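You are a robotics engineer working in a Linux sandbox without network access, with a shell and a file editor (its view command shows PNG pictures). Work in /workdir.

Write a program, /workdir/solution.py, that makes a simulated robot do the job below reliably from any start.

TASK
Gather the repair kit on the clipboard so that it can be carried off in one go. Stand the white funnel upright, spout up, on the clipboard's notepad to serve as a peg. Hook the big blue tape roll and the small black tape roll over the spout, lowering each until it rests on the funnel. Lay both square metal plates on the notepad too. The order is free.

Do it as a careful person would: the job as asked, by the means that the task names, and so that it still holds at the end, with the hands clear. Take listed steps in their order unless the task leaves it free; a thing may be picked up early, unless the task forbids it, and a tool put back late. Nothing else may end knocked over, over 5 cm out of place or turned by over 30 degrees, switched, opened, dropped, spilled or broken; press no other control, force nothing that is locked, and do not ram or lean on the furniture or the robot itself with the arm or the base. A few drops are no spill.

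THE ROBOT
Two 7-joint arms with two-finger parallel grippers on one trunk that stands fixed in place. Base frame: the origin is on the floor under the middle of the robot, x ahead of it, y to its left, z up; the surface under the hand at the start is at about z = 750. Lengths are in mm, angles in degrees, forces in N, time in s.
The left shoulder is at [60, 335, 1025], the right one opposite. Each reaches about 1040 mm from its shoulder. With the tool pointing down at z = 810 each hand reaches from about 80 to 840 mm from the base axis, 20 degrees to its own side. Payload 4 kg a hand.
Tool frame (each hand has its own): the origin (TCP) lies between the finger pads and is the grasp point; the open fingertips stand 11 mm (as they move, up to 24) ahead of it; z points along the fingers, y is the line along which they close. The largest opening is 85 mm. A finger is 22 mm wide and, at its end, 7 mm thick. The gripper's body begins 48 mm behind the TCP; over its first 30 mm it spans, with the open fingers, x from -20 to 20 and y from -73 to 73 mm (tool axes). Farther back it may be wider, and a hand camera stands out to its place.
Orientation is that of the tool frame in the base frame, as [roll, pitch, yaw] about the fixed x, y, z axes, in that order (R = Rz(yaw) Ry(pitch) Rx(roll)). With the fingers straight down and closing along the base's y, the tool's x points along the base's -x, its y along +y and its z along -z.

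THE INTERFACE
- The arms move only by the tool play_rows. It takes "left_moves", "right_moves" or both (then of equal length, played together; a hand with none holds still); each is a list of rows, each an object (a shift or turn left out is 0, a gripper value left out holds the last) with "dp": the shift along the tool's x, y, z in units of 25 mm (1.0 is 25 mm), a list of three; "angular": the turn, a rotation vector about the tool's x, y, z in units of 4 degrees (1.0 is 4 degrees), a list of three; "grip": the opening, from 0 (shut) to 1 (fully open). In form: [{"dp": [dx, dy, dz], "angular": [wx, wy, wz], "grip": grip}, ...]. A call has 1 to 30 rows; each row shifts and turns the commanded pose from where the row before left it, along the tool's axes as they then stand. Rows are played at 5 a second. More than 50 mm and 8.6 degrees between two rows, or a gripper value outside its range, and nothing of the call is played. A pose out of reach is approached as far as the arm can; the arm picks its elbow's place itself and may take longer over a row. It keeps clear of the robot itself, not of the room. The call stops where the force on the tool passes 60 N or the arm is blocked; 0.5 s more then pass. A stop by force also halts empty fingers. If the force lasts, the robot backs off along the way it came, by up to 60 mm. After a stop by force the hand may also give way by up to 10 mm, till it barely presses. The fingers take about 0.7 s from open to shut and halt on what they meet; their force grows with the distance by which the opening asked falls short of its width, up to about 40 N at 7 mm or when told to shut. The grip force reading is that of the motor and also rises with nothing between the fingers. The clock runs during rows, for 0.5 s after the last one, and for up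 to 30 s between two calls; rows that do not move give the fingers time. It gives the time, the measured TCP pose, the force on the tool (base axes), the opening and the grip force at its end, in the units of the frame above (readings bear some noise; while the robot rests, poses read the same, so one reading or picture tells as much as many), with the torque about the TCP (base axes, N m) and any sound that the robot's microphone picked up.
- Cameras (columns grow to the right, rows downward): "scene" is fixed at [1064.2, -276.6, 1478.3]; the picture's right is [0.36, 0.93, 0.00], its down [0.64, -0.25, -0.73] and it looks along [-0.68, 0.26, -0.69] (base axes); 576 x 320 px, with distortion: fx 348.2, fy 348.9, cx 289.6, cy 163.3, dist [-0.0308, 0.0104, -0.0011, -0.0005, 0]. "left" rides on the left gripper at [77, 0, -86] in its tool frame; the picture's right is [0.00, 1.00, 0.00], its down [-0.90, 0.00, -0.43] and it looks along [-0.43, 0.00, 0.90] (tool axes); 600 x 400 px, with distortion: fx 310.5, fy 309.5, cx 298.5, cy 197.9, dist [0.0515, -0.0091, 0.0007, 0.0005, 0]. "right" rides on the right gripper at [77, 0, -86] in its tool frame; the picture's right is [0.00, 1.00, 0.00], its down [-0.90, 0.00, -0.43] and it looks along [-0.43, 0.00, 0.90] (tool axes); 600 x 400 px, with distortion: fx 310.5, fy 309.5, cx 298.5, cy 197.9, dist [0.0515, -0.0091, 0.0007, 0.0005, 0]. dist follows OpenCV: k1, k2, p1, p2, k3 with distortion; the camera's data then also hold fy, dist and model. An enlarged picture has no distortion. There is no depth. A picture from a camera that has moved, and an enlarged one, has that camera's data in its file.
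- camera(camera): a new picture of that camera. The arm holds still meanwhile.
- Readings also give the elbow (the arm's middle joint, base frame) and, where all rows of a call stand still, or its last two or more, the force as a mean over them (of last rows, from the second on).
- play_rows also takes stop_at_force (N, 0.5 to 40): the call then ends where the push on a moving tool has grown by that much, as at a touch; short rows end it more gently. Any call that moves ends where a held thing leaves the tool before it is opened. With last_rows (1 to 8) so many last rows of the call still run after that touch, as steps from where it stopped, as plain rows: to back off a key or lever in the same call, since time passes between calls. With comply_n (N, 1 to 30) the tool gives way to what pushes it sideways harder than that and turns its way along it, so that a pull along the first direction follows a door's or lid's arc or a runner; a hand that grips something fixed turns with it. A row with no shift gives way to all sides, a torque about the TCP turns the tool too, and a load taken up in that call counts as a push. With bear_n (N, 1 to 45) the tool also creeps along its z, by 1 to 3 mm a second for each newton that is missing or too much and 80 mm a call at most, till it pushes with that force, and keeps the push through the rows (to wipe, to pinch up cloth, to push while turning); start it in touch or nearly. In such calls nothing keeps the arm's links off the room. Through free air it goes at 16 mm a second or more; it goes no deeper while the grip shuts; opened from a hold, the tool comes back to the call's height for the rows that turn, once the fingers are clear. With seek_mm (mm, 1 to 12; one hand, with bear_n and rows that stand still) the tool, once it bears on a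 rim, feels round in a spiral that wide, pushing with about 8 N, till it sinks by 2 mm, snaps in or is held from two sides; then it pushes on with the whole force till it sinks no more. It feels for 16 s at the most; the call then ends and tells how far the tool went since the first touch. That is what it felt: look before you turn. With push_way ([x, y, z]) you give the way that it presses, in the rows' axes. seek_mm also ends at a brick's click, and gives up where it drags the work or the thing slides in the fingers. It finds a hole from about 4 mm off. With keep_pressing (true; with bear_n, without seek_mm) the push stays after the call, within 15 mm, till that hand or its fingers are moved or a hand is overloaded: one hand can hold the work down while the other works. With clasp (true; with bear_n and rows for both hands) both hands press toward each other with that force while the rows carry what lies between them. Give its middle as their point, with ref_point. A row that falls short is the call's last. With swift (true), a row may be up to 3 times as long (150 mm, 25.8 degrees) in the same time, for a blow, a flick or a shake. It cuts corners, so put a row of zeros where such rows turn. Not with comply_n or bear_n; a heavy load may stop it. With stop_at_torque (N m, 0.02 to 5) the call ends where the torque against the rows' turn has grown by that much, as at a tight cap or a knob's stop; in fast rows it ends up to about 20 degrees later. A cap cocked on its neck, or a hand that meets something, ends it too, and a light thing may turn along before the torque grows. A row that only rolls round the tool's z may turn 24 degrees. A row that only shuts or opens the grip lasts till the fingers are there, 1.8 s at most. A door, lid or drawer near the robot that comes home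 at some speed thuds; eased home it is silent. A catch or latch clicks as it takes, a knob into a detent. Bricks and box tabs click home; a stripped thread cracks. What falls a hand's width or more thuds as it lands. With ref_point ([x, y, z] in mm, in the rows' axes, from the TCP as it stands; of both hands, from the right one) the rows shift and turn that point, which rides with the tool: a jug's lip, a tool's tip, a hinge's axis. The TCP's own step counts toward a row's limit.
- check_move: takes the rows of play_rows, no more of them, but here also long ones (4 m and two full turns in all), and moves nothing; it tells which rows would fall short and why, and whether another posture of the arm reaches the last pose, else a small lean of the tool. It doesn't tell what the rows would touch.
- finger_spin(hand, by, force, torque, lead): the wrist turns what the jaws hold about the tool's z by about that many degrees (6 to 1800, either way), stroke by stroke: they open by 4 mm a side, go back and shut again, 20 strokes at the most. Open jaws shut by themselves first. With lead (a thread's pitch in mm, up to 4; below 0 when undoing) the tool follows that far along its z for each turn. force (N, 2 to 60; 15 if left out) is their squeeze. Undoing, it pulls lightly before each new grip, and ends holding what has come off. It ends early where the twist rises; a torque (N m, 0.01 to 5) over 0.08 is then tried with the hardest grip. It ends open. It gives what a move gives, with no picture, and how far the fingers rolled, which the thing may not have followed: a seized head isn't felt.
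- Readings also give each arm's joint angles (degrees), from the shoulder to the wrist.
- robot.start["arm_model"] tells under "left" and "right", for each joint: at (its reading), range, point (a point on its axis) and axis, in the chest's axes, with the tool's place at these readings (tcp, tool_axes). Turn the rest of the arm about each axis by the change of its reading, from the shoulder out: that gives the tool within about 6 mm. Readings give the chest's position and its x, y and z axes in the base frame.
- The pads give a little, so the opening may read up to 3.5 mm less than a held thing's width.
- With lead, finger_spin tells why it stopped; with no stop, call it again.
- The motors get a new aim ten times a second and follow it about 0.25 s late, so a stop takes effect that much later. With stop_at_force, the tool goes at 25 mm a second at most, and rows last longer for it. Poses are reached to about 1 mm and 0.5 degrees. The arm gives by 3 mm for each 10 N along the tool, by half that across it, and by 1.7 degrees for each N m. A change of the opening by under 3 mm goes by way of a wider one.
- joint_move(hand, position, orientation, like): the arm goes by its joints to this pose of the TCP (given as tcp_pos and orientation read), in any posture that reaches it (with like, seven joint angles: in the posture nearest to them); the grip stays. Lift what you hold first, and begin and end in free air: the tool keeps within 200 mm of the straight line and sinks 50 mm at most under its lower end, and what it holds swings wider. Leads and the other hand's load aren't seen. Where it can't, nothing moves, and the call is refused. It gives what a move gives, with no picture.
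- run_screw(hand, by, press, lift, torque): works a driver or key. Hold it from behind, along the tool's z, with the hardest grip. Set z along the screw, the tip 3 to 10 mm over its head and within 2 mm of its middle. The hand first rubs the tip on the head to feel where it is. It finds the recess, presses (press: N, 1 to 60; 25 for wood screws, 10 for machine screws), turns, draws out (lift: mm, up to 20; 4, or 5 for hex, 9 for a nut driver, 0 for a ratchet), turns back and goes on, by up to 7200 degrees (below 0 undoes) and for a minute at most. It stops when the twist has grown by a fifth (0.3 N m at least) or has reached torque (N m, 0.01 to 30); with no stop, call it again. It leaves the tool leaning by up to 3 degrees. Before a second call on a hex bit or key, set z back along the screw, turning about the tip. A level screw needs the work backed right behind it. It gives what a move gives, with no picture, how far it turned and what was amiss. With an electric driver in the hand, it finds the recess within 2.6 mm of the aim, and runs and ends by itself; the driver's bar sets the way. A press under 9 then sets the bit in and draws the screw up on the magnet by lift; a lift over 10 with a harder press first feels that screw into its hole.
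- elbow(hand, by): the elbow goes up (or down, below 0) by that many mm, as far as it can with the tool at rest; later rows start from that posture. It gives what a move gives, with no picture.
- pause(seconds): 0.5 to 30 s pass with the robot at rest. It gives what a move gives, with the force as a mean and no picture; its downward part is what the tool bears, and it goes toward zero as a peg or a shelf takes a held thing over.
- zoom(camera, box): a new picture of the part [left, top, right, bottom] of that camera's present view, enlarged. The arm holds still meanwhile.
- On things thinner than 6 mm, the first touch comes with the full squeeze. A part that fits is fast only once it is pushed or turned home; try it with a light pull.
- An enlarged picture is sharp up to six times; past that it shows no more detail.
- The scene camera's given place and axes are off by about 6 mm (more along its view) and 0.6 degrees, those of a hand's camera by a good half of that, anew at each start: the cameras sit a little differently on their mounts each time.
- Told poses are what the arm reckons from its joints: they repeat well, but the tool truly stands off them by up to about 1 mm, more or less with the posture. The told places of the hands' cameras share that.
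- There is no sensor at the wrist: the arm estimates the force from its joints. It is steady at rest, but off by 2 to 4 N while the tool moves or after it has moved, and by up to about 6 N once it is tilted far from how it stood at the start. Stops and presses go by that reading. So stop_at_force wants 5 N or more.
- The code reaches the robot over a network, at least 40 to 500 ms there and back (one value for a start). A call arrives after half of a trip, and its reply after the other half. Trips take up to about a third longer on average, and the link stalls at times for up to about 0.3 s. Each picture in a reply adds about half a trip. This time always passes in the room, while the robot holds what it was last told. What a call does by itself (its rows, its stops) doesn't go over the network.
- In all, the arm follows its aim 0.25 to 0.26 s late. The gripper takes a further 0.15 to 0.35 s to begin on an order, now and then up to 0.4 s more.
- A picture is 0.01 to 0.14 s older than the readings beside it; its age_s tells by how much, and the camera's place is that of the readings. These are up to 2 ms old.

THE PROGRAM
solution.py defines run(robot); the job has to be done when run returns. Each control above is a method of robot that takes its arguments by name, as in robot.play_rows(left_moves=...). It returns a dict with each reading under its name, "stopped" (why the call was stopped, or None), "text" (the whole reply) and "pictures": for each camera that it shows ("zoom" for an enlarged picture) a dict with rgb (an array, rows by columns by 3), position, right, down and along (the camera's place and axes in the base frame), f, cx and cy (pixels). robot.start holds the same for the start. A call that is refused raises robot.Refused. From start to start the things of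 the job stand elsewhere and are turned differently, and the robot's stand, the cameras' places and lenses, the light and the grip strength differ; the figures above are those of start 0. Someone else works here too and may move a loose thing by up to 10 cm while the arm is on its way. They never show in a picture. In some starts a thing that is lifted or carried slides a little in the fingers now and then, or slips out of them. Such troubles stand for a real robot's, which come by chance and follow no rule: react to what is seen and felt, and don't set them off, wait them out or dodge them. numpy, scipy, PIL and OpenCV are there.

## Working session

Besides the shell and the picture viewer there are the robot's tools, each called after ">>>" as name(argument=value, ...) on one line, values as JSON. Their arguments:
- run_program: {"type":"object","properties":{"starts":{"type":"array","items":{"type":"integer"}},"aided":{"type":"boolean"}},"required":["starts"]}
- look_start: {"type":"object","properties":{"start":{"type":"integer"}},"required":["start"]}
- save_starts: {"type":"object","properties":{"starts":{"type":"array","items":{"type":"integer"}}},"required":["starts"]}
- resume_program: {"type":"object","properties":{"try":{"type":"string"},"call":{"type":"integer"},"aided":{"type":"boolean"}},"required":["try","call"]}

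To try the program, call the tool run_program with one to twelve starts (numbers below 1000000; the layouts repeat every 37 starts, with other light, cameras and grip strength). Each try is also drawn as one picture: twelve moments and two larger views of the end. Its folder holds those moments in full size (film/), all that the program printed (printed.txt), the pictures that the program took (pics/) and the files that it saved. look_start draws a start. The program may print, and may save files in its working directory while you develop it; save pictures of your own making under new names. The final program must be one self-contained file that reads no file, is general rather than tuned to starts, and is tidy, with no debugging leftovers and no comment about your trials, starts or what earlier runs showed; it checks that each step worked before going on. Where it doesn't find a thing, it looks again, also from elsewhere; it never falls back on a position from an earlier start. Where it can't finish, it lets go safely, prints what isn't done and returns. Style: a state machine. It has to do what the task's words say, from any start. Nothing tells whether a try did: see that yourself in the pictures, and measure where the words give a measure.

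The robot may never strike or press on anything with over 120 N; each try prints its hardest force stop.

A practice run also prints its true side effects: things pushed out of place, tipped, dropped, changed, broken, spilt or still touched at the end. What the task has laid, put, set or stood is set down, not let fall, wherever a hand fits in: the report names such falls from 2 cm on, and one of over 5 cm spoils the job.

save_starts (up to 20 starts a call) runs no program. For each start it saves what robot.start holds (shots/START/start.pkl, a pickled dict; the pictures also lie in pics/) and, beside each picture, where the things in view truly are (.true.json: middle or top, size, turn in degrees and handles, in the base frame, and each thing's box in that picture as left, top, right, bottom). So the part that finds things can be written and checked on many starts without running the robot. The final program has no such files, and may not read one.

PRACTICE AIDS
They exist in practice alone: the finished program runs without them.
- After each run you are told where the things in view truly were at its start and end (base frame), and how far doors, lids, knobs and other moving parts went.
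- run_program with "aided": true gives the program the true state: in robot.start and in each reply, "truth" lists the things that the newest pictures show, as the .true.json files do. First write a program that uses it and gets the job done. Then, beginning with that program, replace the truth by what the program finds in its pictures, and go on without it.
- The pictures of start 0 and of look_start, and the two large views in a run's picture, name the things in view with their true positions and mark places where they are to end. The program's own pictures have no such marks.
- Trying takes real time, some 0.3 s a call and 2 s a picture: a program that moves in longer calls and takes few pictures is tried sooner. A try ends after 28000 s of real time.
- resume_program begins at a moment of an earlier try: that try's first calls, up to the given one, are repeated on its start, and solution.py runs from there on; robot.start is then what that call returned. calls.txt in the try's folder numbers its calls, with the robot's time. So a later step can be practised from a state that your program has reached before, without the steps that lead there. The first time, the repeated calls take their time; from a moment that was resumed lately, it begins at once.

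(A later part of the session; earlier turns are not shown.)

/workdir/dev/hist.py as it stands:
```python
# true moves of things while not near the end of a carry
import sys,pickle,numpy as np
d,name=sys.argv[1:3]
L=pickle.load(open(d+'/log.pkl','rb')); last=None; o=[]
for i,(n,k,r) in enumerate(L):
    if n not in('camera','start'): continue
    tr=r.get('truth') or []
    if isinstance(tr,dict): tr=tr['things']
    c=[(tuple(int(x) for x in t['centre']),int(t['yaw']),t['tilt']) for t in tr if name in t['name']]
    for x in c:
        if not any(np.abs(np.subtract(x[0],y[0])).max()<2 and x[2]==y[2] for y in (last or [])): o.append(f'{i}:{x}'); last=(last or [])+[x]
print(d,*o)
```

>>> run_program(starts=[7,10,12,19,20,21], aided=true)

```text
start 7: the program ran to its end; ended at 528 s after 258 calls; force stops 0; side effects: insulating tape tipped; picture: runs/012_start7/film.png
truly, at the start (base frame, mm): funnel middle [640.0, -160.0, 812.0], turned -91.0 degrees; notepad middle [438.0, -260.0, 760.0], turned 94.0 degrees; masking tape middle [426.0, 3.0, 762.0], turned 31.0 degrees; insulating tape middle [620.0, -12.0, 759.0], turned -173.0 degrees; adapter plate middle [345.0, 150.0, 757.0], turned 98.0 degrees; adapter plate middle [463.0, 180.0, 757.0], turned -154.0 degrees; clipboard clip middle [451.0, -394.0, 769.0], turned to -0.4 degrees (shut 0.0, open 45.0); clipboard middle [447.0, -275.0, 756.0], turned 92.0 degrees; black air line middle [405.0, 302.0, 753.0]; lid middle [780.0, -280.0, 829.0], turned 90.0 degrees; spray bottle middle [750.0, 250.0, 885.0], turned -180.0 degrees; sprinkle jar middle [780.0, -280.0, 791.0], turned 90.0 degrees; hex key middle [690.0, 70.0, 752.0], turned 100.0 degrees
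truly, at the end (base frame, mm): funnel middle [439.0, -313.0, 828.0], turned -97.0 degrees; notepad middle [438.0, -260.0, 760.0], turned 94.0 degrees; masking tape middle [441.0, -302.0, 812.0], turned 30.0 degrees; insulating tape middle [440.0, -305.0, 837.0], turned 80.0 degrees; adapter plate middle [383.0, -170.0, 773.0], turned 93.0 degrees; adapter plate middle [481.0, -166.0, 773.0], turned -176.0 degrees; grey data lead middle [521.0, -755.0, 752.0]; clipboard clip middle [451.0, -394.0, 769.0], turned to -0.4 degrees (shut 0.0, open 45.0); black air line middle [405.0, 302.0, 753.0]
truly, parts that move: clipboard clip turns from 0 (shut) to 45 (open) degrees: -0.4 at the start, -0.6 to -0.4 on the way, -0.4 at the end; dial turns from 0 (shut) to 355 (open) degrees: 0 at the start, 0 to 0 on the way, 0 at the end; spray bottle trigger turns from 0 (shut) to 20 (open) degrees: -0 at the start, -0 to -0 on the way, -0 at the end
carry: sim drop of plate
carry: sim drop of black tape roll
carry: sim drop of black tape roll
The repair kit is gathered on the clipboard.

start 10: the program ran to its end; ended at 808 s after 372 calls; force stops 0; side effects: none; picture: runs/012_start10/film.png
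truly, at the start (base frame, mm): funnel middle [651.0, -111.0, 812.0], turned -6.0 degrees; notepad middle [388.0, -260.0, 760.0], turned 94.0 degrees; masking tape middle [380.0, -20.0, 762.0], turned 90.0 degrees; insulating tape middle [550.0, 84.0, 759.0], turned 161.0 degrees; adapter plate middle [332.0, 112.0, 757.0], turned 175.0 degrees; adapter plate middle [435.0, 268.0, 757.0], turned 153.0 degrees; spray bottle trigger middle [737.0, 250.0, 975.0], turned to -0.0 degrees (shut 0.0, open 20.0); clipboard middle [397.0, -275.0, 756.0], turned 92.0 degrees; lid middle [780.0, 150.0, 958.0], turned 90.0 degrees; clipboard clip middle [401.0, -394.0, 769.0], turned to -0.4 degrees (shut 0.0, open 45.0); spray bottle middle [700.0, 250.0, 885.0], turned -180.0 degrees; lid middle [800.0, 50.0, 958.0], turned 90.0 degrees; black air line middle [357.0, 304.0, 753.0]; hex key middle [640.0, 70.0, 752.0], turned 100.0 degrees; lid middle [730.0, -280.0, 829.0], turned 90.0 degrees; chocolate mix bottle middle [780.0, 150.0, 856.0], turned 90.0 degrees
truly, at the end (base frame, mm): funnel middle [405.0, -300.0, 828.0], turned -20.0 degrees; notepad middle [388.0, -260.0, 760.0], turned 94.0 degrees; masking tape middle [396.0, -297.0, 811.0], turned 70.0 degrees; insulating tape middle [395.0, -296.0, 837.0], turned 161.0 degrees; adapter plate middle [435.0, -165.0, 773.0], turned -171.0 degrees; adapter plate middle [335.0, -172.0, 773.0], turned -177.0 degrees; grey data lead middle [471.0, -755.0, 752.0]; clipboard clip middle [401.0, -394.0, 769.0], turned to -0.4 degrees (shut 0.0, open 45.0); black air line middle [357.0, 304.0, 753.0]
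truly, parts that move: spray bottle trigger turns from 0 (shut) to 20 (open) degrees: -0 at the start, -0 to -0 on the way, -0 at the end; clipboard clip turns from 0 (shut) to 45 (open) degrees: -0.4 at the start, -0.6 to -0.4 on the way, -0.4 at the end; dial turns from 0 (shut) to 355 (open) degrees: 0 at the start, 0 to 0 on the way, 0 at the end; kitchen scale tare button slides from 0 (shut) to 2 (open) mm: -0 at the start, -0 to -0 on the way, -0 at the end
carry: sim drop of plate
carry: sim drop of plate
carry: sim drop of plate
carry: sim drop of plate
carry: sim drop of blue tape roll
The repair kit is gathered on the clipboard.

start 12: the program ran to its end; ended at 894 s after 389 calls; force stops 0; side effects: none; picture: runs/012_start12/film.png
truly, at the start (base frame, mm): funnel middle [711.0, -113.0, 812.0], turned 74.0 degrees; notepad middle [438.0, -310.0, 760.0], turned 94.0 degrees; masking tape middle [339.0, -63.0, 762.0], turned -168.0 degrees; insulating tape middle [572.0, -11.0, 759.0], turned 37.0 degrees; adapter plate middle [450.0, 83.0, 757.0], turned 0.0 degrees; adapter plate middle [589.0, 164.0, 757.0], turned 176.0 degrees; clipboard middle [447.0, -325.0, 756.0], turned 92.0 degrees; clipboard clip middle [451.0, -444.0, 769.0], turned to -0.4 degrees (shut 0.0, open 45.0); black air line middle [405.0, 252.0, 753.0]; lid middle [780.0, -330.0, 829.0], turned 90.0 degrees; spray bottle middle [750.0, 200.0, 885.0], turned -180.0 degrees; lid middle [830.0, 100.0, 958.0], turned 90.0 degrees; sprinkle jar middle [780.0, -330.0, 791.0], turned 90.0 degrees; hex key middle [690.0, 20.0, 752.0], turned 100.0 degrees; lid middle [850.0, 0.0, 958.0], turned 90.0 degrees
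truly, at the end (base frame, mm): funnel middle [450.0, -339.0, 828.0], turned 50.0 degrees; notepad middle [438.0, -310.0, 760.0], turned 94.0 degrees; masking tape middle [443.0, -346.0, 812.0], turned -169.0 degrees; insulating tape middle [444.0, -347.0, 837.0], turned 36.0 degrees; adapter plate middle [485.0, -215.0, 773.0], turned 4.0 degrees; adapter plate middle [383.0, -222.0, 773.0], turned -86.0 degrees; clipboard clip middle [451.0, -444.0, 769.0], turned to -0.4 degrees (shut 0.0, open 45.0); grey data lead middle [521.0, -805.0, 752.0]
truly, parts that move: clipboard clip turns from 0 (shut) to 45 (open) degrees: -0.4 at the start, -0.6 to -0.4 on the way, -0.4 at the end; spray bottle trigger turns from 0 (shut) to 20 (open) degrees: -0 at the start, -0 to -0 on the way, -0 at the end; dial turns from 0 (shut) to 355 (open) degrees: 0 at the start, 0 to 0 on the way, 0 at the end
carry: sim drop of plate
carry: sim drop of plate
carry: sim drop of funnel
carry: the right arm fell short of its goal
carry: the right arm fell short of its goal
approach: the blue tape roll is not where it was expected
The repair kit is gathered on the clipboard.

start 19: the program ran to its end; ended at 1116 s after 549 calls; force stops 0; side effects: none; picture: runs/012_start19/film.png
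truly, at the start (base frame, mm): funnel middle [735.0, -160.0, 812.0], turned -90.0 degrees; notepad middle [438.0, -260.0, 760.0], turned 94.0 degrees; masking tape middle [457.0, -27.0, 762.0], turned 5.0 degrees; insulating tape middle [618.0, -20.0, 759.0], turned 103.0 degrees; adapter plate middle [371.0, 114.0, 757.0], turned 74.0 degrees; adapter plate middle [518.0, 216.0, 757.0], turned 8.0 degrees; clipboard middle [447.0, -275.0, 756.0], turned 92.0 degrees; clipboard clip middle [451.0, -394.0, 769.0], turned to -0.4 degrees (shut 0.0, open 45.0); spray bottle middle [750.0, 250.0, 885.0], turned -180.0 degrees; black air line middle [405.0, 302.0, 753.0]; hex key middle [690.0, 70.0, 752.0], turned 100.0 degrees; chocolate mix bottle middle [830.0, 150.0, 856.0], turned 90.0 degrees; lid middle [780.0, -280.0, 829.0], turned 90.0 degrees; vanilla mix bottle middle [850.0, 50.0, 856.0], turned 90.0 degrees; sprinkle jar middle [780.0, -280.0, 791.0], turned 90.0 degrees
truly, at the end (base frame, mm): funnel middle [437.0, -306.0, 828.0], turned -156.0 degrees; notepad middle [438.0, -260.0, 760.0], turned 94.0 degrees; masking tape middle [446.0, -302.0, 812.0], turned 66.0 degrees; insulating tape middle [447.0, -301.0, 837.0], turned 107.0 degrees; adapter plate middle [380.0, -172.0, 773.0], turned -176.0 degrees; adapter plate middle [482.0, -163.0, 773.0], turned -86.0 degrees; grey data lead middle [521.0, -755.0, 752.0]; clipboard clip middle [451.0, -394.0, 769.0], turned to -0.4 degrees (shut 0.0, open 45.0); black air line middle [405.0, 302.0, 753.0]
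truly, parts that move: clipboard clip turns from 0 (shut) to 45 (open) degrees: -0.4 at the start, -0.6 to -0.4 on the way, -0.4 at the end; spray bottle trigger turns from 0 (shut) to 20 (open) degrees: -0 at the start, -0 to -0 on the way, -0 at the end; dial turns from 0 (shut) to 355 (open) degrees: 0 at the start, 0 to 0 on the way, 0 at the end
carry: sim drop of plate
carry: sim drop of plate
carry: the right arm fell short of its goal
carry: the right arm fell short of its goal
approach: the funnel is not where it was expected
grasp: the fingers did not get round the funnel
grasp: the fingers did not get round the funnel
grasp: the fingers did not get round the funnel
grasp: the fingers did not get round the funnel
carry: the right arm fell short of its goal
carry: the right arm fell short of its goal
recover: the right arm fell short of its goal
The repair kit is gathered on the clipboard.

start 20: the program ran to its end; ended at 684 s after 365 calls; force stops 0; side effects: none; picture: runs/012_start20/film.png
truly, at the start (base frame, mm): funnel middle [663.0, -276.0, 812.0], turned 93.0 degrees; notepad middle [438.0, -310.0, 760.0], turned 94.0 degrees; masking tape middle [386.0, -26.0, 762.0], turned -3.0 degrees; insulating tape middle [601.0, -96.0, 759.0], turned -136.0 degrees; adapter plate middle [345.0, 100.0, 757.0], turned 98.0 degrees; adapter plate middle [414.0, 203.0, 757.0], turned 152.0 degrees; clipboard middle [447.0, -325.0, 756.0], turned 92.0 degrees; clipboard clip middle [451.0, -444.0, 769.0], turned to -0.4 degrees (shut 0.0, open 45.0); black air line middle [409.0, 267.0, 753.0]; lid middle [780.0, -330.0, 829.0], turned 90.0 degrees; hex key middle [690.0, 20.0, 752.0], turned 100.0 degrees; spray bottle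 trigger middle [787.0, 200.0, 975.0], turned to -0.0 degrees (shut 0.0, open 20.0)
truly, at the end (base frame, mm): funnel middle [439.0, -337.0, 828.0], turned 101.0 degrees; notepad middle [438.0, -310.0, 760.0], turned 93.0 degrees; masking tape middle [442.0, -347.0, 812.0], turned 28.0 degrees; insulating tape middle [442.0, -346.0, 837.0], turned -137.0 degrees; adapter plate middle [485.0, -215.0, 773.0], turned 3.0 degrees; adapter plate middle [384.0, -222.0, 773.0], turned -87.0 degrees; clipboard clip middle [451.0, -444.0, 769.0], turned to -0.4 degrees (shut 0.0, open 45.0); grey data lead middle [521.0, -805.0, 752.0]
truly, parts that move: clipboard clip turns from 0 (shut) to 45 (open) degrees: -0.4 at the start, -0.6 to -0.4 on the way, -0.4 at the end; spray bottle trigger turns from 0 (shut) to 20 (open) degrees: -0 at the start, -0 to -0 on the way, -0 at the end; dial turns from 0 (shut) to 355 (open) degrees: 0 at the start, 0 to 0 on the way, 0 at the end
carry: sim drop of plate
carry: the right arm fell short of its goal
carry: the right arm fell short of its goal
carry: the funnel has left the fingers
carry: the right arm fell short of its goal
carry: the right arm fell short of its goal
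The repair kit is gathered on the clipboard.

start 21: the program ran to its end; ended at 717 s after 353 calls; force stops 0; side effects: none; picture: runs/012_start21/film.png
truly, at the start (base frame, mm): funnel middle [615.0, -220.0, 812.0], turned 90.0 degrees; notepad middle [388.0, -310.0, 760.0], turned 94.0 degrees; masking tape middle [507.0, 14.0, 762.0], turned -16.0 degrees; insulating tape middle [665.0, -90.0, 759.0], turned -144.0 degrees; adapter plate middle [332.0, 56.0, 757.0], turned 100.0 degrees; adapter plate middle [338.0, 194.0, 757.0], turned 12.0 degrees; lid middle [780.0, 100.0, 958.0], turned 90.0 degrees; spray bottle trigger middle [737.0, 200.0, 975.0], turned to -0.0 degrees (shut 0.0, open 20.0); lid middle [800.0, 0.0, 958.0], turned 90.0 degrees; spray bottle middle [700.0, 200.0, 885.0], turned -180.0 degrees; chocolate mix bottle middle [780.0, 100.0, 856.0], turned 90.0 degrees; hex key middle [640.0, 20.0, 752.0], turned 100.0 degrees; vanilla mix bottle middle [800.0, 0.0, 856.0], turned 90.0 degrees; clipboard middle [397.0, -325.0, 756.0], turned 92.0 degrees; teaspoon middle [785.0, -150.0, 757.0], turned 93.0 degrees; clipboard clip middle [401.0, -444.0, 769.0], turned to -0.4 degrees (shut 0.0, open 45.0)
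truly, at the end (base frame, mm): funnel middle [401.0, -334.0, 828.0], turned 73.0 degrees; notepad middle [388.0, -310.0, 760.0], turned 94.0 degrees; masking tape middle [397.0, -343.0, 811.0], turned -14.0 degrees; insulating tape middle [398.0, -343.0, 837.0], turned -144.0 degrees; adapter plate middle [345.0, -221.0, 773.0], turned 93.0 degrees; adapter plate middle [432.0, -214.0, 773.0], turned 4.0 degrees; clipboard clip middle [401.0, -444.0, 769.0], turned to -0.4 degrees (shut 0.0, open 45.0); grey data lead middle [471.0, -805.0, 752.0]
truly, parts that move: spray bottle trigger turns from 0 (shut) to 20 (open) degrees: -0 at the start, -0 to -0 on the way, -0 at the end; clipboard clip turns from 0 (shut) to 45 (open) degrees: -0.4 at the start, -0.6 to -0.4 on the way, -0.4 at the end; dial turns from 0 (shut) to 355 (open) degrees: 0 at the start, 0 to 0 on the way, 0 at the end
carry: sim drop of plate
carry: sim drop of plate
carry: sim drop of plate
carry: sim drop of funnel
grasp: the fingers did not get round the funnel
carry: the right arm fell short of its goal
The repair kit is gathered on the clipboard.
```

```bash
cd /workdir && cat > dev/s.sh <<'E'
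# short state log
for d in "$@"; do echo "== $d"; grep '^> \(survey\|recover\)\|^[a-zA-Z]\|DROP\|   plan\|   \* .*False\|   lower' $d/dev.txt | grep -v 'tilt 0.0 False' | cut -c1-150; done
E
sh dev/s.sh runs/012_start7 runs/012_start12 runs/012_start19; python3 dev/hist.py runs/012_start7 'insulating tape';  for s in 12 19 20 21; do python3 dev/hist.py runs/012_start$s funnel; python3 dev/hist.py runs/012_start$s 'masking tape'; done
```

```text
== runs/012_start7
> survey call 1 t 0.0
   plan plate right cost 0.1 [0.  0.  7.2] yaw -82 [-0. -0.  0.] -> [ 382.5 -171.4  774.1] yaw -86 cpu 0.1
   lower True -2.2
   plan plate left cost 0.2 [0.  0.  7.2] yaw 26 [-0. -0.  0.] -> [ 482.3 -165.1  774.1] yaw 4 cpu 0.2
   DROP plate 14 18 [ 478.9 -114.9  802.3]
carry: sim drop of plate
> recover call 54 t 100.6
> survey call 56 t 103.4
   plan plate left cost 0.0 [0.  0.  7.2] yaw 6 [ 0. -0.  0.] -> [ 482.2 -165.   774.1] yaw 4 cpu 0.1
   lower True -1.5
   plan funnel right cost 0.1 [  0.   0. 106.] yaw -40 [-0. -0.  0.] -> [ 440.5 -296.9  766.1] yaw -46 cpu 0.2
   lower True 1.3
   plan blue tape roll left cost 0.0 [-35.9  31.8  11.3] yaw 60 [ 0. 27.  0.] -> [ 441.3 -297.9  823.6] yaw 60 cpu 0.1
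   lower True 1.1
   plan black tape roll right cost 0.0 [-1.3 -2.3  4.5] yaw -120 [ 0. 12.  0.] -> [ 440.3 -298.4  847. ] yaw -120 cpu 0.1
   DROP black tape roll 14 19 [ 477.  -241.4  928.4]
carry: sim drop of black tape roll
> recover call 154 t 300.1
> survey call 156 t 302.3
   * black tape roll [ 522.6 -201.   791.6] tilt 12.7 False
   plan black tape roll right cost 0.1 [-2.  -1.7  4.5] yaw -141 [12.8 11.5  0. ] -> [ 439.9 -301.9  846.8] yaw -140 cpu 0.1
   DROP black tape roll 4 13 [ 501.8 -225.9  870.4]
carry: sim drop of black tape roll
> recover call 191 t 377.9
> survey call 193 t 380.0
   * black tape roll [ 499.4 -226.6  789.6] tilt 8.2 False
   plan black tape roll left cost 1.1 [1.3 7.1 5.6] yaw 81 [-2.7 20.2  0. ] -> [ 439.5 -302.6  846.9] yaw 80 cpu 0.1
   lower True 1.7
   plan black tape roll left cost 1.1 [1.3 7.1 5.6] yaw 80 [-0. 28.  0.] -> [ 439.  -305.1  846.9] yaw 80 cpu 0.0
> survey call 237 t 472.4
   plan black tape roll left cost 1.1 [1.3 7.1 5.6] yaw 80 [-0. 28.  0.] -> [ 439.  -305.1  846.9] yaw 80 cpu 0.0
The repair kit is gathered on the clipboard.
== runs/012_start12
> survey call 1 t 0.0
   plan plate left cost 2.2 [0.  0.  7.2] yaw 176 [-0. -0.  0.] -> [ 383.6 -220.6  774.9] yaw -176 cpu 0.1
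   DROP plate 8 21 [507.6  15.3 802.2]
carry: sim drop of plate
> recover call 35 t 71.6
> survey call 37 t 74.8
   * plate [503.7  12.9 772.2] tilt 15.0 False
   plan plate left cost 0.1 [0.  0.  7.2] yaw -8 [ -9.6 -11.6   0. ] -> [ 383.6 -220.3  774.8] yaw 4 cpu 0.1
   lower True 2.6
   plan plate right cost 0.0 [0.  0.  7.2] yaw -180 [0. 0. 0.] -> [ 483.4 -213.9  774.8] yaw -176 cpu 0.1
   DROP plate 5 16 [458.6  -7.2 777.8]
carry: sim drop of plate
> recover call 92 t 204.2
> survey call 94 t 207.5
   plan plate right cost 0.1 [0.  0.  7.2] yaw 177 [0. 0. 0.] -> [ 482.9 -214.1  774.5] yaw -176 cpu 0.1
   lower True -2.4
   plan funnel right cost 0.4 [ -1.2   1.  108. ] yaw 140 [ 0. 15.  0.] -> [ 441.4 -346.1  766.5] yaw 134 cpu 0.2
   DROP funnel 8 17 [ 574.4 -233.8  798.4]
carry: sim drop of funnel
> recover call 147 t 323.5
> survey call 149 t 326.1
   * funnel [ 561.5 -242.8  764.4] tilt 1.9 False
   plan funnel right cost 0.1 [  0.   0. 106.] yaw -100 [ 0.7 -1.7  0. ] -> [ 441.7 -346.2  766.4] yaw -106 cpu 0.2
   DROP funnel 1 10 [ 559.7 -242.1  790.5]
carry: the right arm fell short of its goal
> recover call 186 t 418.5
   DROP funnel 14 23 [452.2 -28.6 788.9]
carry: the right arm fell short of its goal
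> recover call 192 t 430.1
> survey call 196 t 435.6
   * funnel [464.7 113.5 757.6] tilt 3.8 False
   plan plate left cost 0.3 [0.  0.  7.2] yaw 65 [0. 0. 0.] -> [ 383.2 -220.8  774.8] yaw 94 cpu 0.1
   lower True -1.8
   plan plate right cost 2.3 [-8.   0.   7.2] yaw 133 [ 0. -0.  0.] -> [ 483.  -214.4  774.8] yaw -176 cpu 0.1
   lower True -2.5
   plan funnel right cost 0.1 [  0.   0. 106.] yaw -80 [-0.  -3.8  0. ] -> [ 441.3 -346.3  766.8] yaw -86 cpu 0.2
> survey call 257 t 570.7
   plan funnel right cost 0.1 [  0.   0. 106.] yaw -80 [ 0. -0.  0.] -> [ 440.9 -346.2  766.7] yaw -86 cpu 0.2
   lower True 0.7
   plan blue tape roll left cost 0.3 [-35.9  31.8  11.3] yaw 60 [-0. 27.  0.] -> [ 441.9 -347.9  824.2] yaw 60 cpu 0.2
approach: the blue tape roll is not where it was expected
> recover call 302 t 681.1
> survey call 302 t 681.1
   plan blue tape roll right cost 0.1 [47.9 -1.2 11.3] yaw -80 [ 0. 27.  0.] -> [ 441.8 -348.   824.3] yaw -80 cpu 0.1
   lower True 1.1
   plan black tape roll right cost 0.0 [-2.   1.7  4.5] yaw 140 [ 0. 12.  0.] -> [ 441.8 -347.5  847.6] yaw 140 cpu 0.2
   lower True -0.6
   plan black tape roll right cost 0.0 [-2.   1.7  4.5] yaw 140 [ 0. 12.  0.] -> [ 443.3 -346.5  847.6] yaw 140 cpu 0.0
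> survey call 367 t 828.7
   plan black tape roll right cost 0.0 [-2.   1.7  4.5] yaw 140 [ 0. 12.  0.] -> [ 443.3 -346.5  847.6] yaw 140 cpu 0.0
The repair kit is gathered on the clipboard.
== runs/012_start19
> survey call 1 t 0.0
   plan plate left cost 0.0 [0.  0.  7.2] yaw -172 [-0. -0.  0.] -> [ 383.8 -171.2  774.3] yaw -176 cpu 0.1
   lower True -2.4
   plan plate left cost 0.7 [0.  0.  7.2] yaw 74 [ 0. -0.  0.] -> [ 483.6 -165.   774.3] yaw 4 cpu 0.1
   DROP plate 9 17 [431.4 -36.  805.9]
carry: sim drop of plate
> recover call 53 t 89.2
> survey call 55 t 91.7
   * plate [440.3 -28.3 782.4] tilt 0.5 False
   * funnel [ 735.6 -150.   755.3] tilt 3.1 False
   plan plate left cost 0.3 [0.  0.  7.2] yaw -142 [-0.  -0.5  0. ] -> [ 483.4 -165.2  774.4] yaw -176 cpu 0.1
   DROP plate 3 9 [453.4 -74.4 810.7]
carry: sim drop of plate
> recover call 90 t 163.6
> survey call 92 t 166.1
   * plate [449.9 -77.  782.3] tilt 0.2 False
   plan plate left cost 0.3 [0.  0.  7.2] yaw -150 [0.1 0.1 0. ] -> [ 483.8 -165.1  774.5] yaw -176 cpu 0.1
   lower True -2.3
   plan funnel right cost 0.5 [ -1.5   0.6 108. ] yaw 160 [ 0. 15.  0.] -> [ 441.9 -297.   766.5] yaw 154 cpu 0.1
   DROP funnel 2 17 [ 714.4 -159.4  770.1]
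carry: the right arm fell short of its goal
> recover call 147 t 277.2
   DROP funnel 1 22 [ 442.2 -297.4  790.2]
carry: the right arm fell short of its goal
> recover call 153 t 287.0
> survey call 157 t 294.5
   * funnel [536.5 132.7 758.4] tilt 2.3 False
   plan plate left cost 0.4 [0.  0.  7.2] yaw 45 [-0.  0.  0.] -> [ 483.6 -165.2  774.7] yaw 4 cpu 0.2
   lower True -2.6
   plan plate left cost 1.8 [-8.   0.   7.2] yaw 76 [-0. -0.  0.] -> [ 383.8 -171.5  774.7] yaw 4 cpu 0.2
   lower True -1.8
   plan funnel right cost 0.4 [  0.3  -1.6 108. ] yaw -80 [ 1.5 13.3  0. ] -> [ 441.8 -297.1  766.7] yaw -86 cpu 0.2
approach: the funnel is not where it was expected
> recover call 219 t 419.8
> survey call 219 t 419.8
   * funnel [ 433.3 -101.9  767.5] tilt 1.7 False
   plan funnel right cost 0.1 [  0.   0. 106.] yaw -80 [-0.2 -1.7  0. ] -> [ 441.9 -297.1  766.4] yaw -86 cpu 0.3
grasp: the fingers did not get round the funnel
> recover call 250 t 490.9
> survey call 250 t 490.9
   * funnel [ 432.9 -100.6  769.7] tilt 2.1 False
   plan funnel right cost 0.1 [  0.   0. 106.] yaw -139 [-0.4 -2.   0. ] -> [ 441.9 -297.2  766.1] yaw -146 cpu 0.3
grasp: the fingers did not get round the funnel
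> recover call 280 t 556.6
> survey call 280 t 556.6
   * funnel [ 433.3 -102.1  768.1] tilt 4.4 False
   plan funnel right cost 0.1 [  0.   0. 106.] yaw -39 [ 4.2 -1.3  0. ] -> [ 441.9 -296.9  766.4] yaw -46 cpu 0.3
grasp: the fingers did not get round the funnel
> recover call 311 t 627.3
> survey call 311 t 627.3
   * funnel [ 432.5 -102.3  766.8] tilt 6.0 False
   plan funnel right cost 0.1 [  0.   0. 106.] yaw 167 [-6.  -0.1  0. ] -> [ 441.8 -297.1  766.4] yaw 174 cpu 0.3
grasp: the fingers did not get round the funnel
> recover call 341 t 691.9
> survey call 341 t 691.9
   * funnel [ 432.5 -102.8  767.5] tilt 11.3 False
   plan funnel right cost 0.1 [  0.   0. 106.] yaw -114 [ -2.9 -10.9   0. ] -> [ 441.7 -297.1  766.5] yaw -106 cpu 0.4
   DROP funnel 10 12 [ 442.3 -297.1  805.3]
carry: the right arm fell short of its goal
> recover call 377 t 773.1
carry: the right arm fell short of its goal
> recover call 380 t 778.6
recover: the right arm fell short of its goal
> recover call 384 t 784.5
> survey call 384 t 784.5
   * funnel [544.1 -14.3 758.4] tilt 1.4 False
   plan plate left cost 0.4 [0.  0.  7.2] yaw 46 [0. 0. 0.] -> [ 383.9 -171.3  774.2] yaw 4 cpu 0.2
   lower True -1.7
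   plan funnel right cost 0.1 [  0.   0. 106.] yaw -80 [-1.3  0.5  0. ] -> [ 441.8 -296.9  766.2] yaw -86 cpu 0.2
   lower True 4.0
   plan blue tape roll right cost 0.0 [47.9 -1.2 11.3] yaw -80 [ 0. 27.  0.] -> [ 448.5 -300.1  823.8] yaw -80 cpu 0.1
   lower True 1.7
   plan black tape roll right cost 0.0 [-2.  -1.7  4.5] yaw -140 [-0. 12.  0.] -> [ 449.  -300.1  847.1] yaw -140 cpu 0.1
   lower True 1.6
   plan black tape roll right cost 0.0 [-2.  -1.7  4.5] yaw -140 [-0. 12.  0.] -> [ 447.  -302.1  847.1] yaw -140 cpu 0.0
> survey call 488 t 976.2
   plan plate right cost 1.2 [0.  0.  7.2] yaw -38 [0. 0. 0.] -> [ 483.4 -164.9  774.3] yaw -86 cpu 0.2
   lower True -1.5
   plan plate right cost 1.2 [0.  0.  7.2] yaw -86 [0. 0. 0.] -> [ 483.4 -164.9  774.3] yaw -86 cpu 0.0
> survey call 528 t 1059.6
   plan plate right cost 1.2 [0.  0.  7.2] yaw -86 [0. 0. 0.] -> [ 483.4 -164.9  774.3] yaw -86 cpu 0.0
The repair kit is gathered on the clipboard.
runs/012_start7 0:((620, -12, 759), -173, 0) 150:((620, -12, 775), -173, 0) 159:((521, -199, 782), 75, 168) 187:((521, -199, 797), 75, 167) 196:((500, -225, 780), 80, 171) 225:((500, -225, 796), 80, 171) 227:((440, -302, 926), 80, 180) 229:((441, -308, 925), 80, 180) 236:((440, -305, 837), 80, 175)
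runs/012_start12 0:((711, -113, 812), 74, 0) 143:((711, -113, 828), 74, 0) 153:((579, -237, 824), 74, 14) 181:((575, -236, 842), 74, 12) 187:((452, -335, 834), 70, 5) 199:((469, 126, 816), 62, 4) 246:((465, 134, 822), 61, 13) 248:((461, 133, 812), 57, 0) 287:((461, 133, 828), 57, 0) 289:((447, -340, 842), 51, 0) 296:((448, -341, 828), 50, 0) 345:((448, -338, 828), 50, 0) 366:((450, -339, 828), 50, 0)
runs/012_start12 0:((339, -63, 762), -168, 0) 199:((336, -59, 762), -171, 0) 301:((427, -73, 762), -171, 0) 333:((428, -75, 779), -168, 0) 335:((443, -349, 925), -168, 0) 337:((454, -341, 927), -169, 0) 345:((442, -345, 812), -169, 1)
runs/012_start19 0:((735, -160, 812), -90, 0) 142:((735, -159, 829), -90, 0) 148:((444, -307, 828), -99, 0) 160:((534, 128, 818), -94, 5) 207:((533, 137, 825), -95, 12) 209:((437, -90, 834), -118, 24) 215:((426, -95, 829), -120, 17) 218:((427, -93, 829), -120, 17) 372:((431, -95, 845), -124, 16) 378:((439, -305, 828), -117, 0) 387:((530, -21, 817), -148, 4) 435:((533, -19, 826), -151, 1) 437:((437, -303, 841), -156, 5) 466:((436, -306, 828), -156, 0)
runs/012_start19 0:((457, -27, 762), 5, 0) 160:((419, 101, 762), 63, 0) 454:((420, 97, 779), 67, 0) 456:((447, -299, 924), 67, 0) 458:((458, -292, 926), 67, 0) 466:((445, -302, 812), 66, 1)
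runs/012_start20 0:((663, -276, 812), 93, 0) 107:((662, -276, 828), 93, 0) 113:((444, -337, 828), 88, 0) 125:((536, 77, 817), 97, 4) 178:((527, 86, 819), 113, 6) 206:((527, 83, 836), 113, 6) 212:((451, -333, 828), 103, 0) 224:((472, 153, 812), 104, 0) 291:((472, 154, 828), 105, 0) 293:((437, -336, 842), 102, 0) 300:((440, -336, 828), 102, 0)
runs/012_start20 0:((386, -26, 762), -3, 0) 224:((343, 66, 762), 45, 0) 310:((345, 64, 778), 48, 0) 312:((443, -345, 928), 29, 0) 314:((452, -336, 927), 28, 0) 322:((442, -347, 812), 28, 0)
runs/012_start21 0:((615, -220, 812), 90, 0) 164:((615, -220, 829), 90, 0) 173:((514, -296, 825), 93, 15) 231:((507, -292, 844), 93, 9) 237:((401, -337, 828), 76, 0) 239:((411, 136, 812), 80, 0) 246:((412, 134, 812), 80, 0) 277:((412, 134, 828), 80, 0) 279:((394, -336, 843), 73, 0) 286:((398, -335, 828), 73, 0) 309:((401, -335, 828), 73, 0)
runs/012_start21 0:((507, 14, 762), -16, 0) 297:((507, 17, 778), -12, 0) 299:((394, -344, 928), -12, 0) 301:((383, -347, 926), -12, 0) 309:((397, -344, 811), -14, 2)
```

```bash
cd /workdir && for d in runs/006_start0 runs/008_start8 runs/009_start13; do echo == $d; grep -B12 'left the tool' $d/dev.txt | grep 'plan\|left the\|held\|> carry\|> grasp' | cut -c1-110; done; for d in runs/00[6-9]_start*; do grep -A1 '   lower' $d/dev.txt | grep gap | sed 's/.*\] \[/[/' | tr -d '[]' | awk -v d=$d '{m=sqrt($1*$1+$2*$2+$3*$3); r=sqrt($4*$4+$5*$5+$6*$6); if(m>4||r>3) print d,$0}'; done; python3 dev/hist.py runs/009_start13 funnel;  python3 dev/hist.py runs/006_start0 funnel
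```

```text
== runs/006_start0
      held plate 0 0.75 [ 482.3 -165.2  790.1] tilt 0.8
   plan plate left cost 3.2 [8.  0.  7.2] yaw 98 [ 0. -0.  0.] -> [ 382.8 -170.4  774.4] yaw 93 cpu 0.1
> grasp call 40 t 74.3
grasp: stopped in row 4 (left hand): the held thing left the tool; the commanded pose is now the measured one
   plan blue tape roll right cost 6.9 [37.  30.3  8.4] yaw 140 [ -0. -27.   0.] -> [ 440.  -298.3  822.7] yaw 
> grasp call 189 t 411.8
> carry call 194 t 420.4
      held blue tape roll 0 1.0 [357.8  -9.8 795.3] tilt 0.3
carry: stopped in row 11 (right hand): the held thing left the tool; the commanded pose is now the measured on
   plan black tape roll right cost 1.8 [-1.3 -7.1  5.6] yaw -100 [-0. 28.  0.] -> [ 439.9 -298.6  846.2] yaw -
> grasp call 381 t 912.7
> carry call 386 t 921.5
      held black tape roll 0 0.67 [656.7 163.6 797.7] tilt 3.4
carry: stopped in row 14 (right hand): the held thing left the tool; the commanded pose is now the measured on
   plan black tape roll right cost 0.8 [0.  0.  2.7] yaw 180 [0. 0. 0.] -> [ 441.5 -296.8  846.4] yaw 180 cpu 
> grasp call 411 t 981.5
grasp: stopped in row 4 (right hand): the held thing left the tool; the commanded pose is now the measured one
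== runs/008_start8
   plan black tape roll left cost 0.5 [-6.8  2.5  5.6] yaw 160 [ 0. 28.  0.] -> [ 442.9 -296.7  846.8] yaw 160
> grasp call 86 t 181.4
> carry call 91 t 191.7
      held black tape roll 0 0.9 [761.2 -14.1 784.5] tilt 0.2
carry: stopped in row 12 (left hand): the held thing left the tool; the commanded pose is now the measured one
== runs/009_start13
   plan plate left cost 0.4 [0.  0.  7.2] yaw 50 [-1.1 -0.1  0. ] -> [ 383.1 -171.1  774.2] yaw 94 cpu 0.2
> grasp call 27 t 50.2
> carry call 32 t 57.3
      held plate 0 0.9 [492.5 256.2 778.8] tilt 0.2
carry: stopped in row 7 (left hand): the held thing left the tool; the commanded pose is now the measured one
   plan plate left cost 0.3 [0.  0.  7.2] yaw 30 [0. 0. 0.] -> [ 482.8 -164.9  774.1] yaw 4 cpu 0.1
> grasp call 80 t 144.3
> carry call 85 t 151.4
      held plate 0 0.89 [528.4 131.9 769.6] tilt 0.3
carry: stopped in row 9 (left hand): the held thing left the tool; the commanded pose is now the measured one
runs/007_start1  3.4  0.4 -2.8 -0.3 -3.1  0.7
runs/007_start3  3.9 -1.3  1.2 -0.9  0.3 -0.8
runs/007_start3   2.2   0.4  -0.5   1.7 -12.1   0.6
runs/007_start4  4.  -1.2  1.4 -0.4 -0.1 -0.6
runs/007_start5  0.6 -1.   5.4 -0.8 -0.9 -0.8
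runs/007_start5  4.2  1.3  1.   1.  -0.1  1. 
runs/008_start14  1.4 -0.2  5.3  0.2 -0.6 -0.3
runs/008_start28  4.8 -0.2 -3.9 -0.2 -1.2  0.1
runs/008_start36  1.7 -0.1  3.7 -0.6 -0.7 -0. 
runs/008_start36 -3.5 -4.5  0.6 -2.3  1.5  0. 
runs/008_start36  3.9 -1.   0.8 -0.7 -0.1 -0.4
runs/008_start8  1.  -0.3 -4.5 -0.8  1.  -0.4
runs/008_start8  0.3  4.1  0.1  2.3 -0.7 -0.1
runs/008_start8  1.6 -0.1  3.7 -0.1  0.5  0.3
runs/009_start0  9.2  7.7  0.   3.8 -4.   0.1
runs/009_start0  3.9 -1.3  0.9 -0.8 -3.  -0.5
runs/009_start11  0.9  0.1 -5.2  0.3  0.5 -0. 
runs/009_start11 -0.9 -0.6 -4.  -0.4  0.  -0.5
runs/009_start13 -1.8 -4.5  0.6 -2.2  0.8  0.3
runs/009_start15  3.1  0.6  1.7  0.2 -3.4 -0. 
runs/009_start15  3.8 -0.9 -0.4  0.3 -3.   0.1
runs/009_start16  0.6 -0.3  5.  -0.   0.6 -0.2
runs/009_start16  3.9 -1.  -0.9 -0.6  0.3 -0.3
runs/009_start13 0:((650, -211, 812), -84, 0) 142:((650, -210, 829), -84, 0) 144:((441, -308, 841), -91, 0) 151:((439, -309, 828), -91, 0) 174:((443, -309, 828), -91, 0)
runs/006_start0 0:((676, -129, 812), -159, 0) 175:((676, -130, 833), -159, 0) 177:((430, -298, 843), -168, 1) 184:((431, -300, 828), -169, 0) 376:((432, -298, 828), -168, 0)
```

```bash
cd /workdir && cat dev/t6.py; for n in plate funnel 'blue tape roll' 'black tape roll'; do echo $n; cat runs/00[89]_*/dev.txt runs/01*/dev.txt 2>/dev/null | grep "held $n" | sed "s/.*held $n 0 //" | awk '{print $1}' | sort -n | head -24 | tr '\n' ' '; echo; done; grep -h "spout" runs/00[89]_*/dev.txt runs/01*/dev.txt | awk '{print $3"/"$2}' | sort -n | head -20 | tr '\n' ' '
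```

```text
# all surveys of runs: detection without hints, errors against truth
import sys; sys.path.insert(0,'dev')
from off import *
from multiprocessing import Pool
cv2.setNumThreads(1)
def one(a):
    d,e=a; R=Run(d); V=R.survey(e) if e>R.idx[R.n-1] else R.first; T=R.truth(*[v.idx for v in V]); S.DEV.clear(); t=time.process_time()
    try: B=Bench(V)
    except Setback as x: return f'{d} {e} {x}'
    o=f'{d[-12:]} {e} {time.process_time()-t:.0f}s'
    for sh,n in((NOTEPAD,1),(PLATE,2),(FUNNEL,1),(BLUE_ROLL,1),(BLACK_ROLL,1)):
        o+=' |'+sh.name[:3]; th=[B.pad] if sh is NOTEPAD else B.all(sh)
        for x in th:
            er=terr(sh,x.pose,T); o+=' %.2f'%support(sh,x.pose,V)
            if not(norm(er[:3])<3.5 and abs(er[4]-min(er[5],180-er[5]))<3.5): o+=str(er.round().astype(int).tolist())
        if len(th)<n: o+=' MISSING'+str([p.t for p in tposes(sh,T)])
        f=[b for nm,sc,b,p in S.DEV if nm==sh.name and not norm(terr(sh,p,T)[:3])<20]
        if f and max(f)>.4: o+=' (%.2f)'%max(f)
    return o
if __name__=='__main__':
    J=[]
    for d in sys.argv[1:]:
        if ':' in d: J.append((d.split(':')[0],int(d.split(':')[1]))); continue
        L=pickle.load(open(d+'/log.pkl','rb'))
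        J+=[(d,i) for i,(n,k,r) in enumerate(L) if any(x[0]=='notepad' for x in r.get('dev',[]))]
    for o in Pool().imap(one,J): print(o)
plate
0.66 0.68 0.71 0.73 0.75 0.8 0.81 0.81 0.81 0.82 0.82 0.83 0.83 0.85 0.85 0.85 0.85 0.86 0.86 0.86 0.87 0.87 0.87 0.87 
funnel
0.24 0.27 0.39 0.54 0.55 0.58 0.59 0.61 0.61 0.61 0.62 0.62 0.67 0.67 0.67 0.69 0.69 0.7 0.71 0.71 0.73 0.73 0.73 0.74 
blue tape roll
0.94 0.95 0.95 0.95 0.95 0.95 0.95 0.95 0.95 0.95 0.95 0.95 0.95 0.95 0.95 0.95 0.95 0.95 0.95 0.95 0.95 0.95 0.95 0.95 
black tape roll
0.85 0.86 0.86 0.86 0.87 0.87 0.87 0.87 0.87 0.88 0.88 0.88 0.88 0.88 0.89 0.89 0.89 0.89 0.9 0.9 0.9 0.9 0.9 0.9 
plate/done: 0.18/0.07 0.4/0.06 0.44/0.08 0.47/0.12 0.48/0.07 0.48/0.09 0.51/0.07 0.51/0.1 0.56/0.07 0.56/0.11 0.57/0.1 0.58/0.1 0.58/0.18 0.59/0.11 0.6/0.15 0.6/0.38 0.61/0.13 0.61/0.14 0.62/0.06 
```

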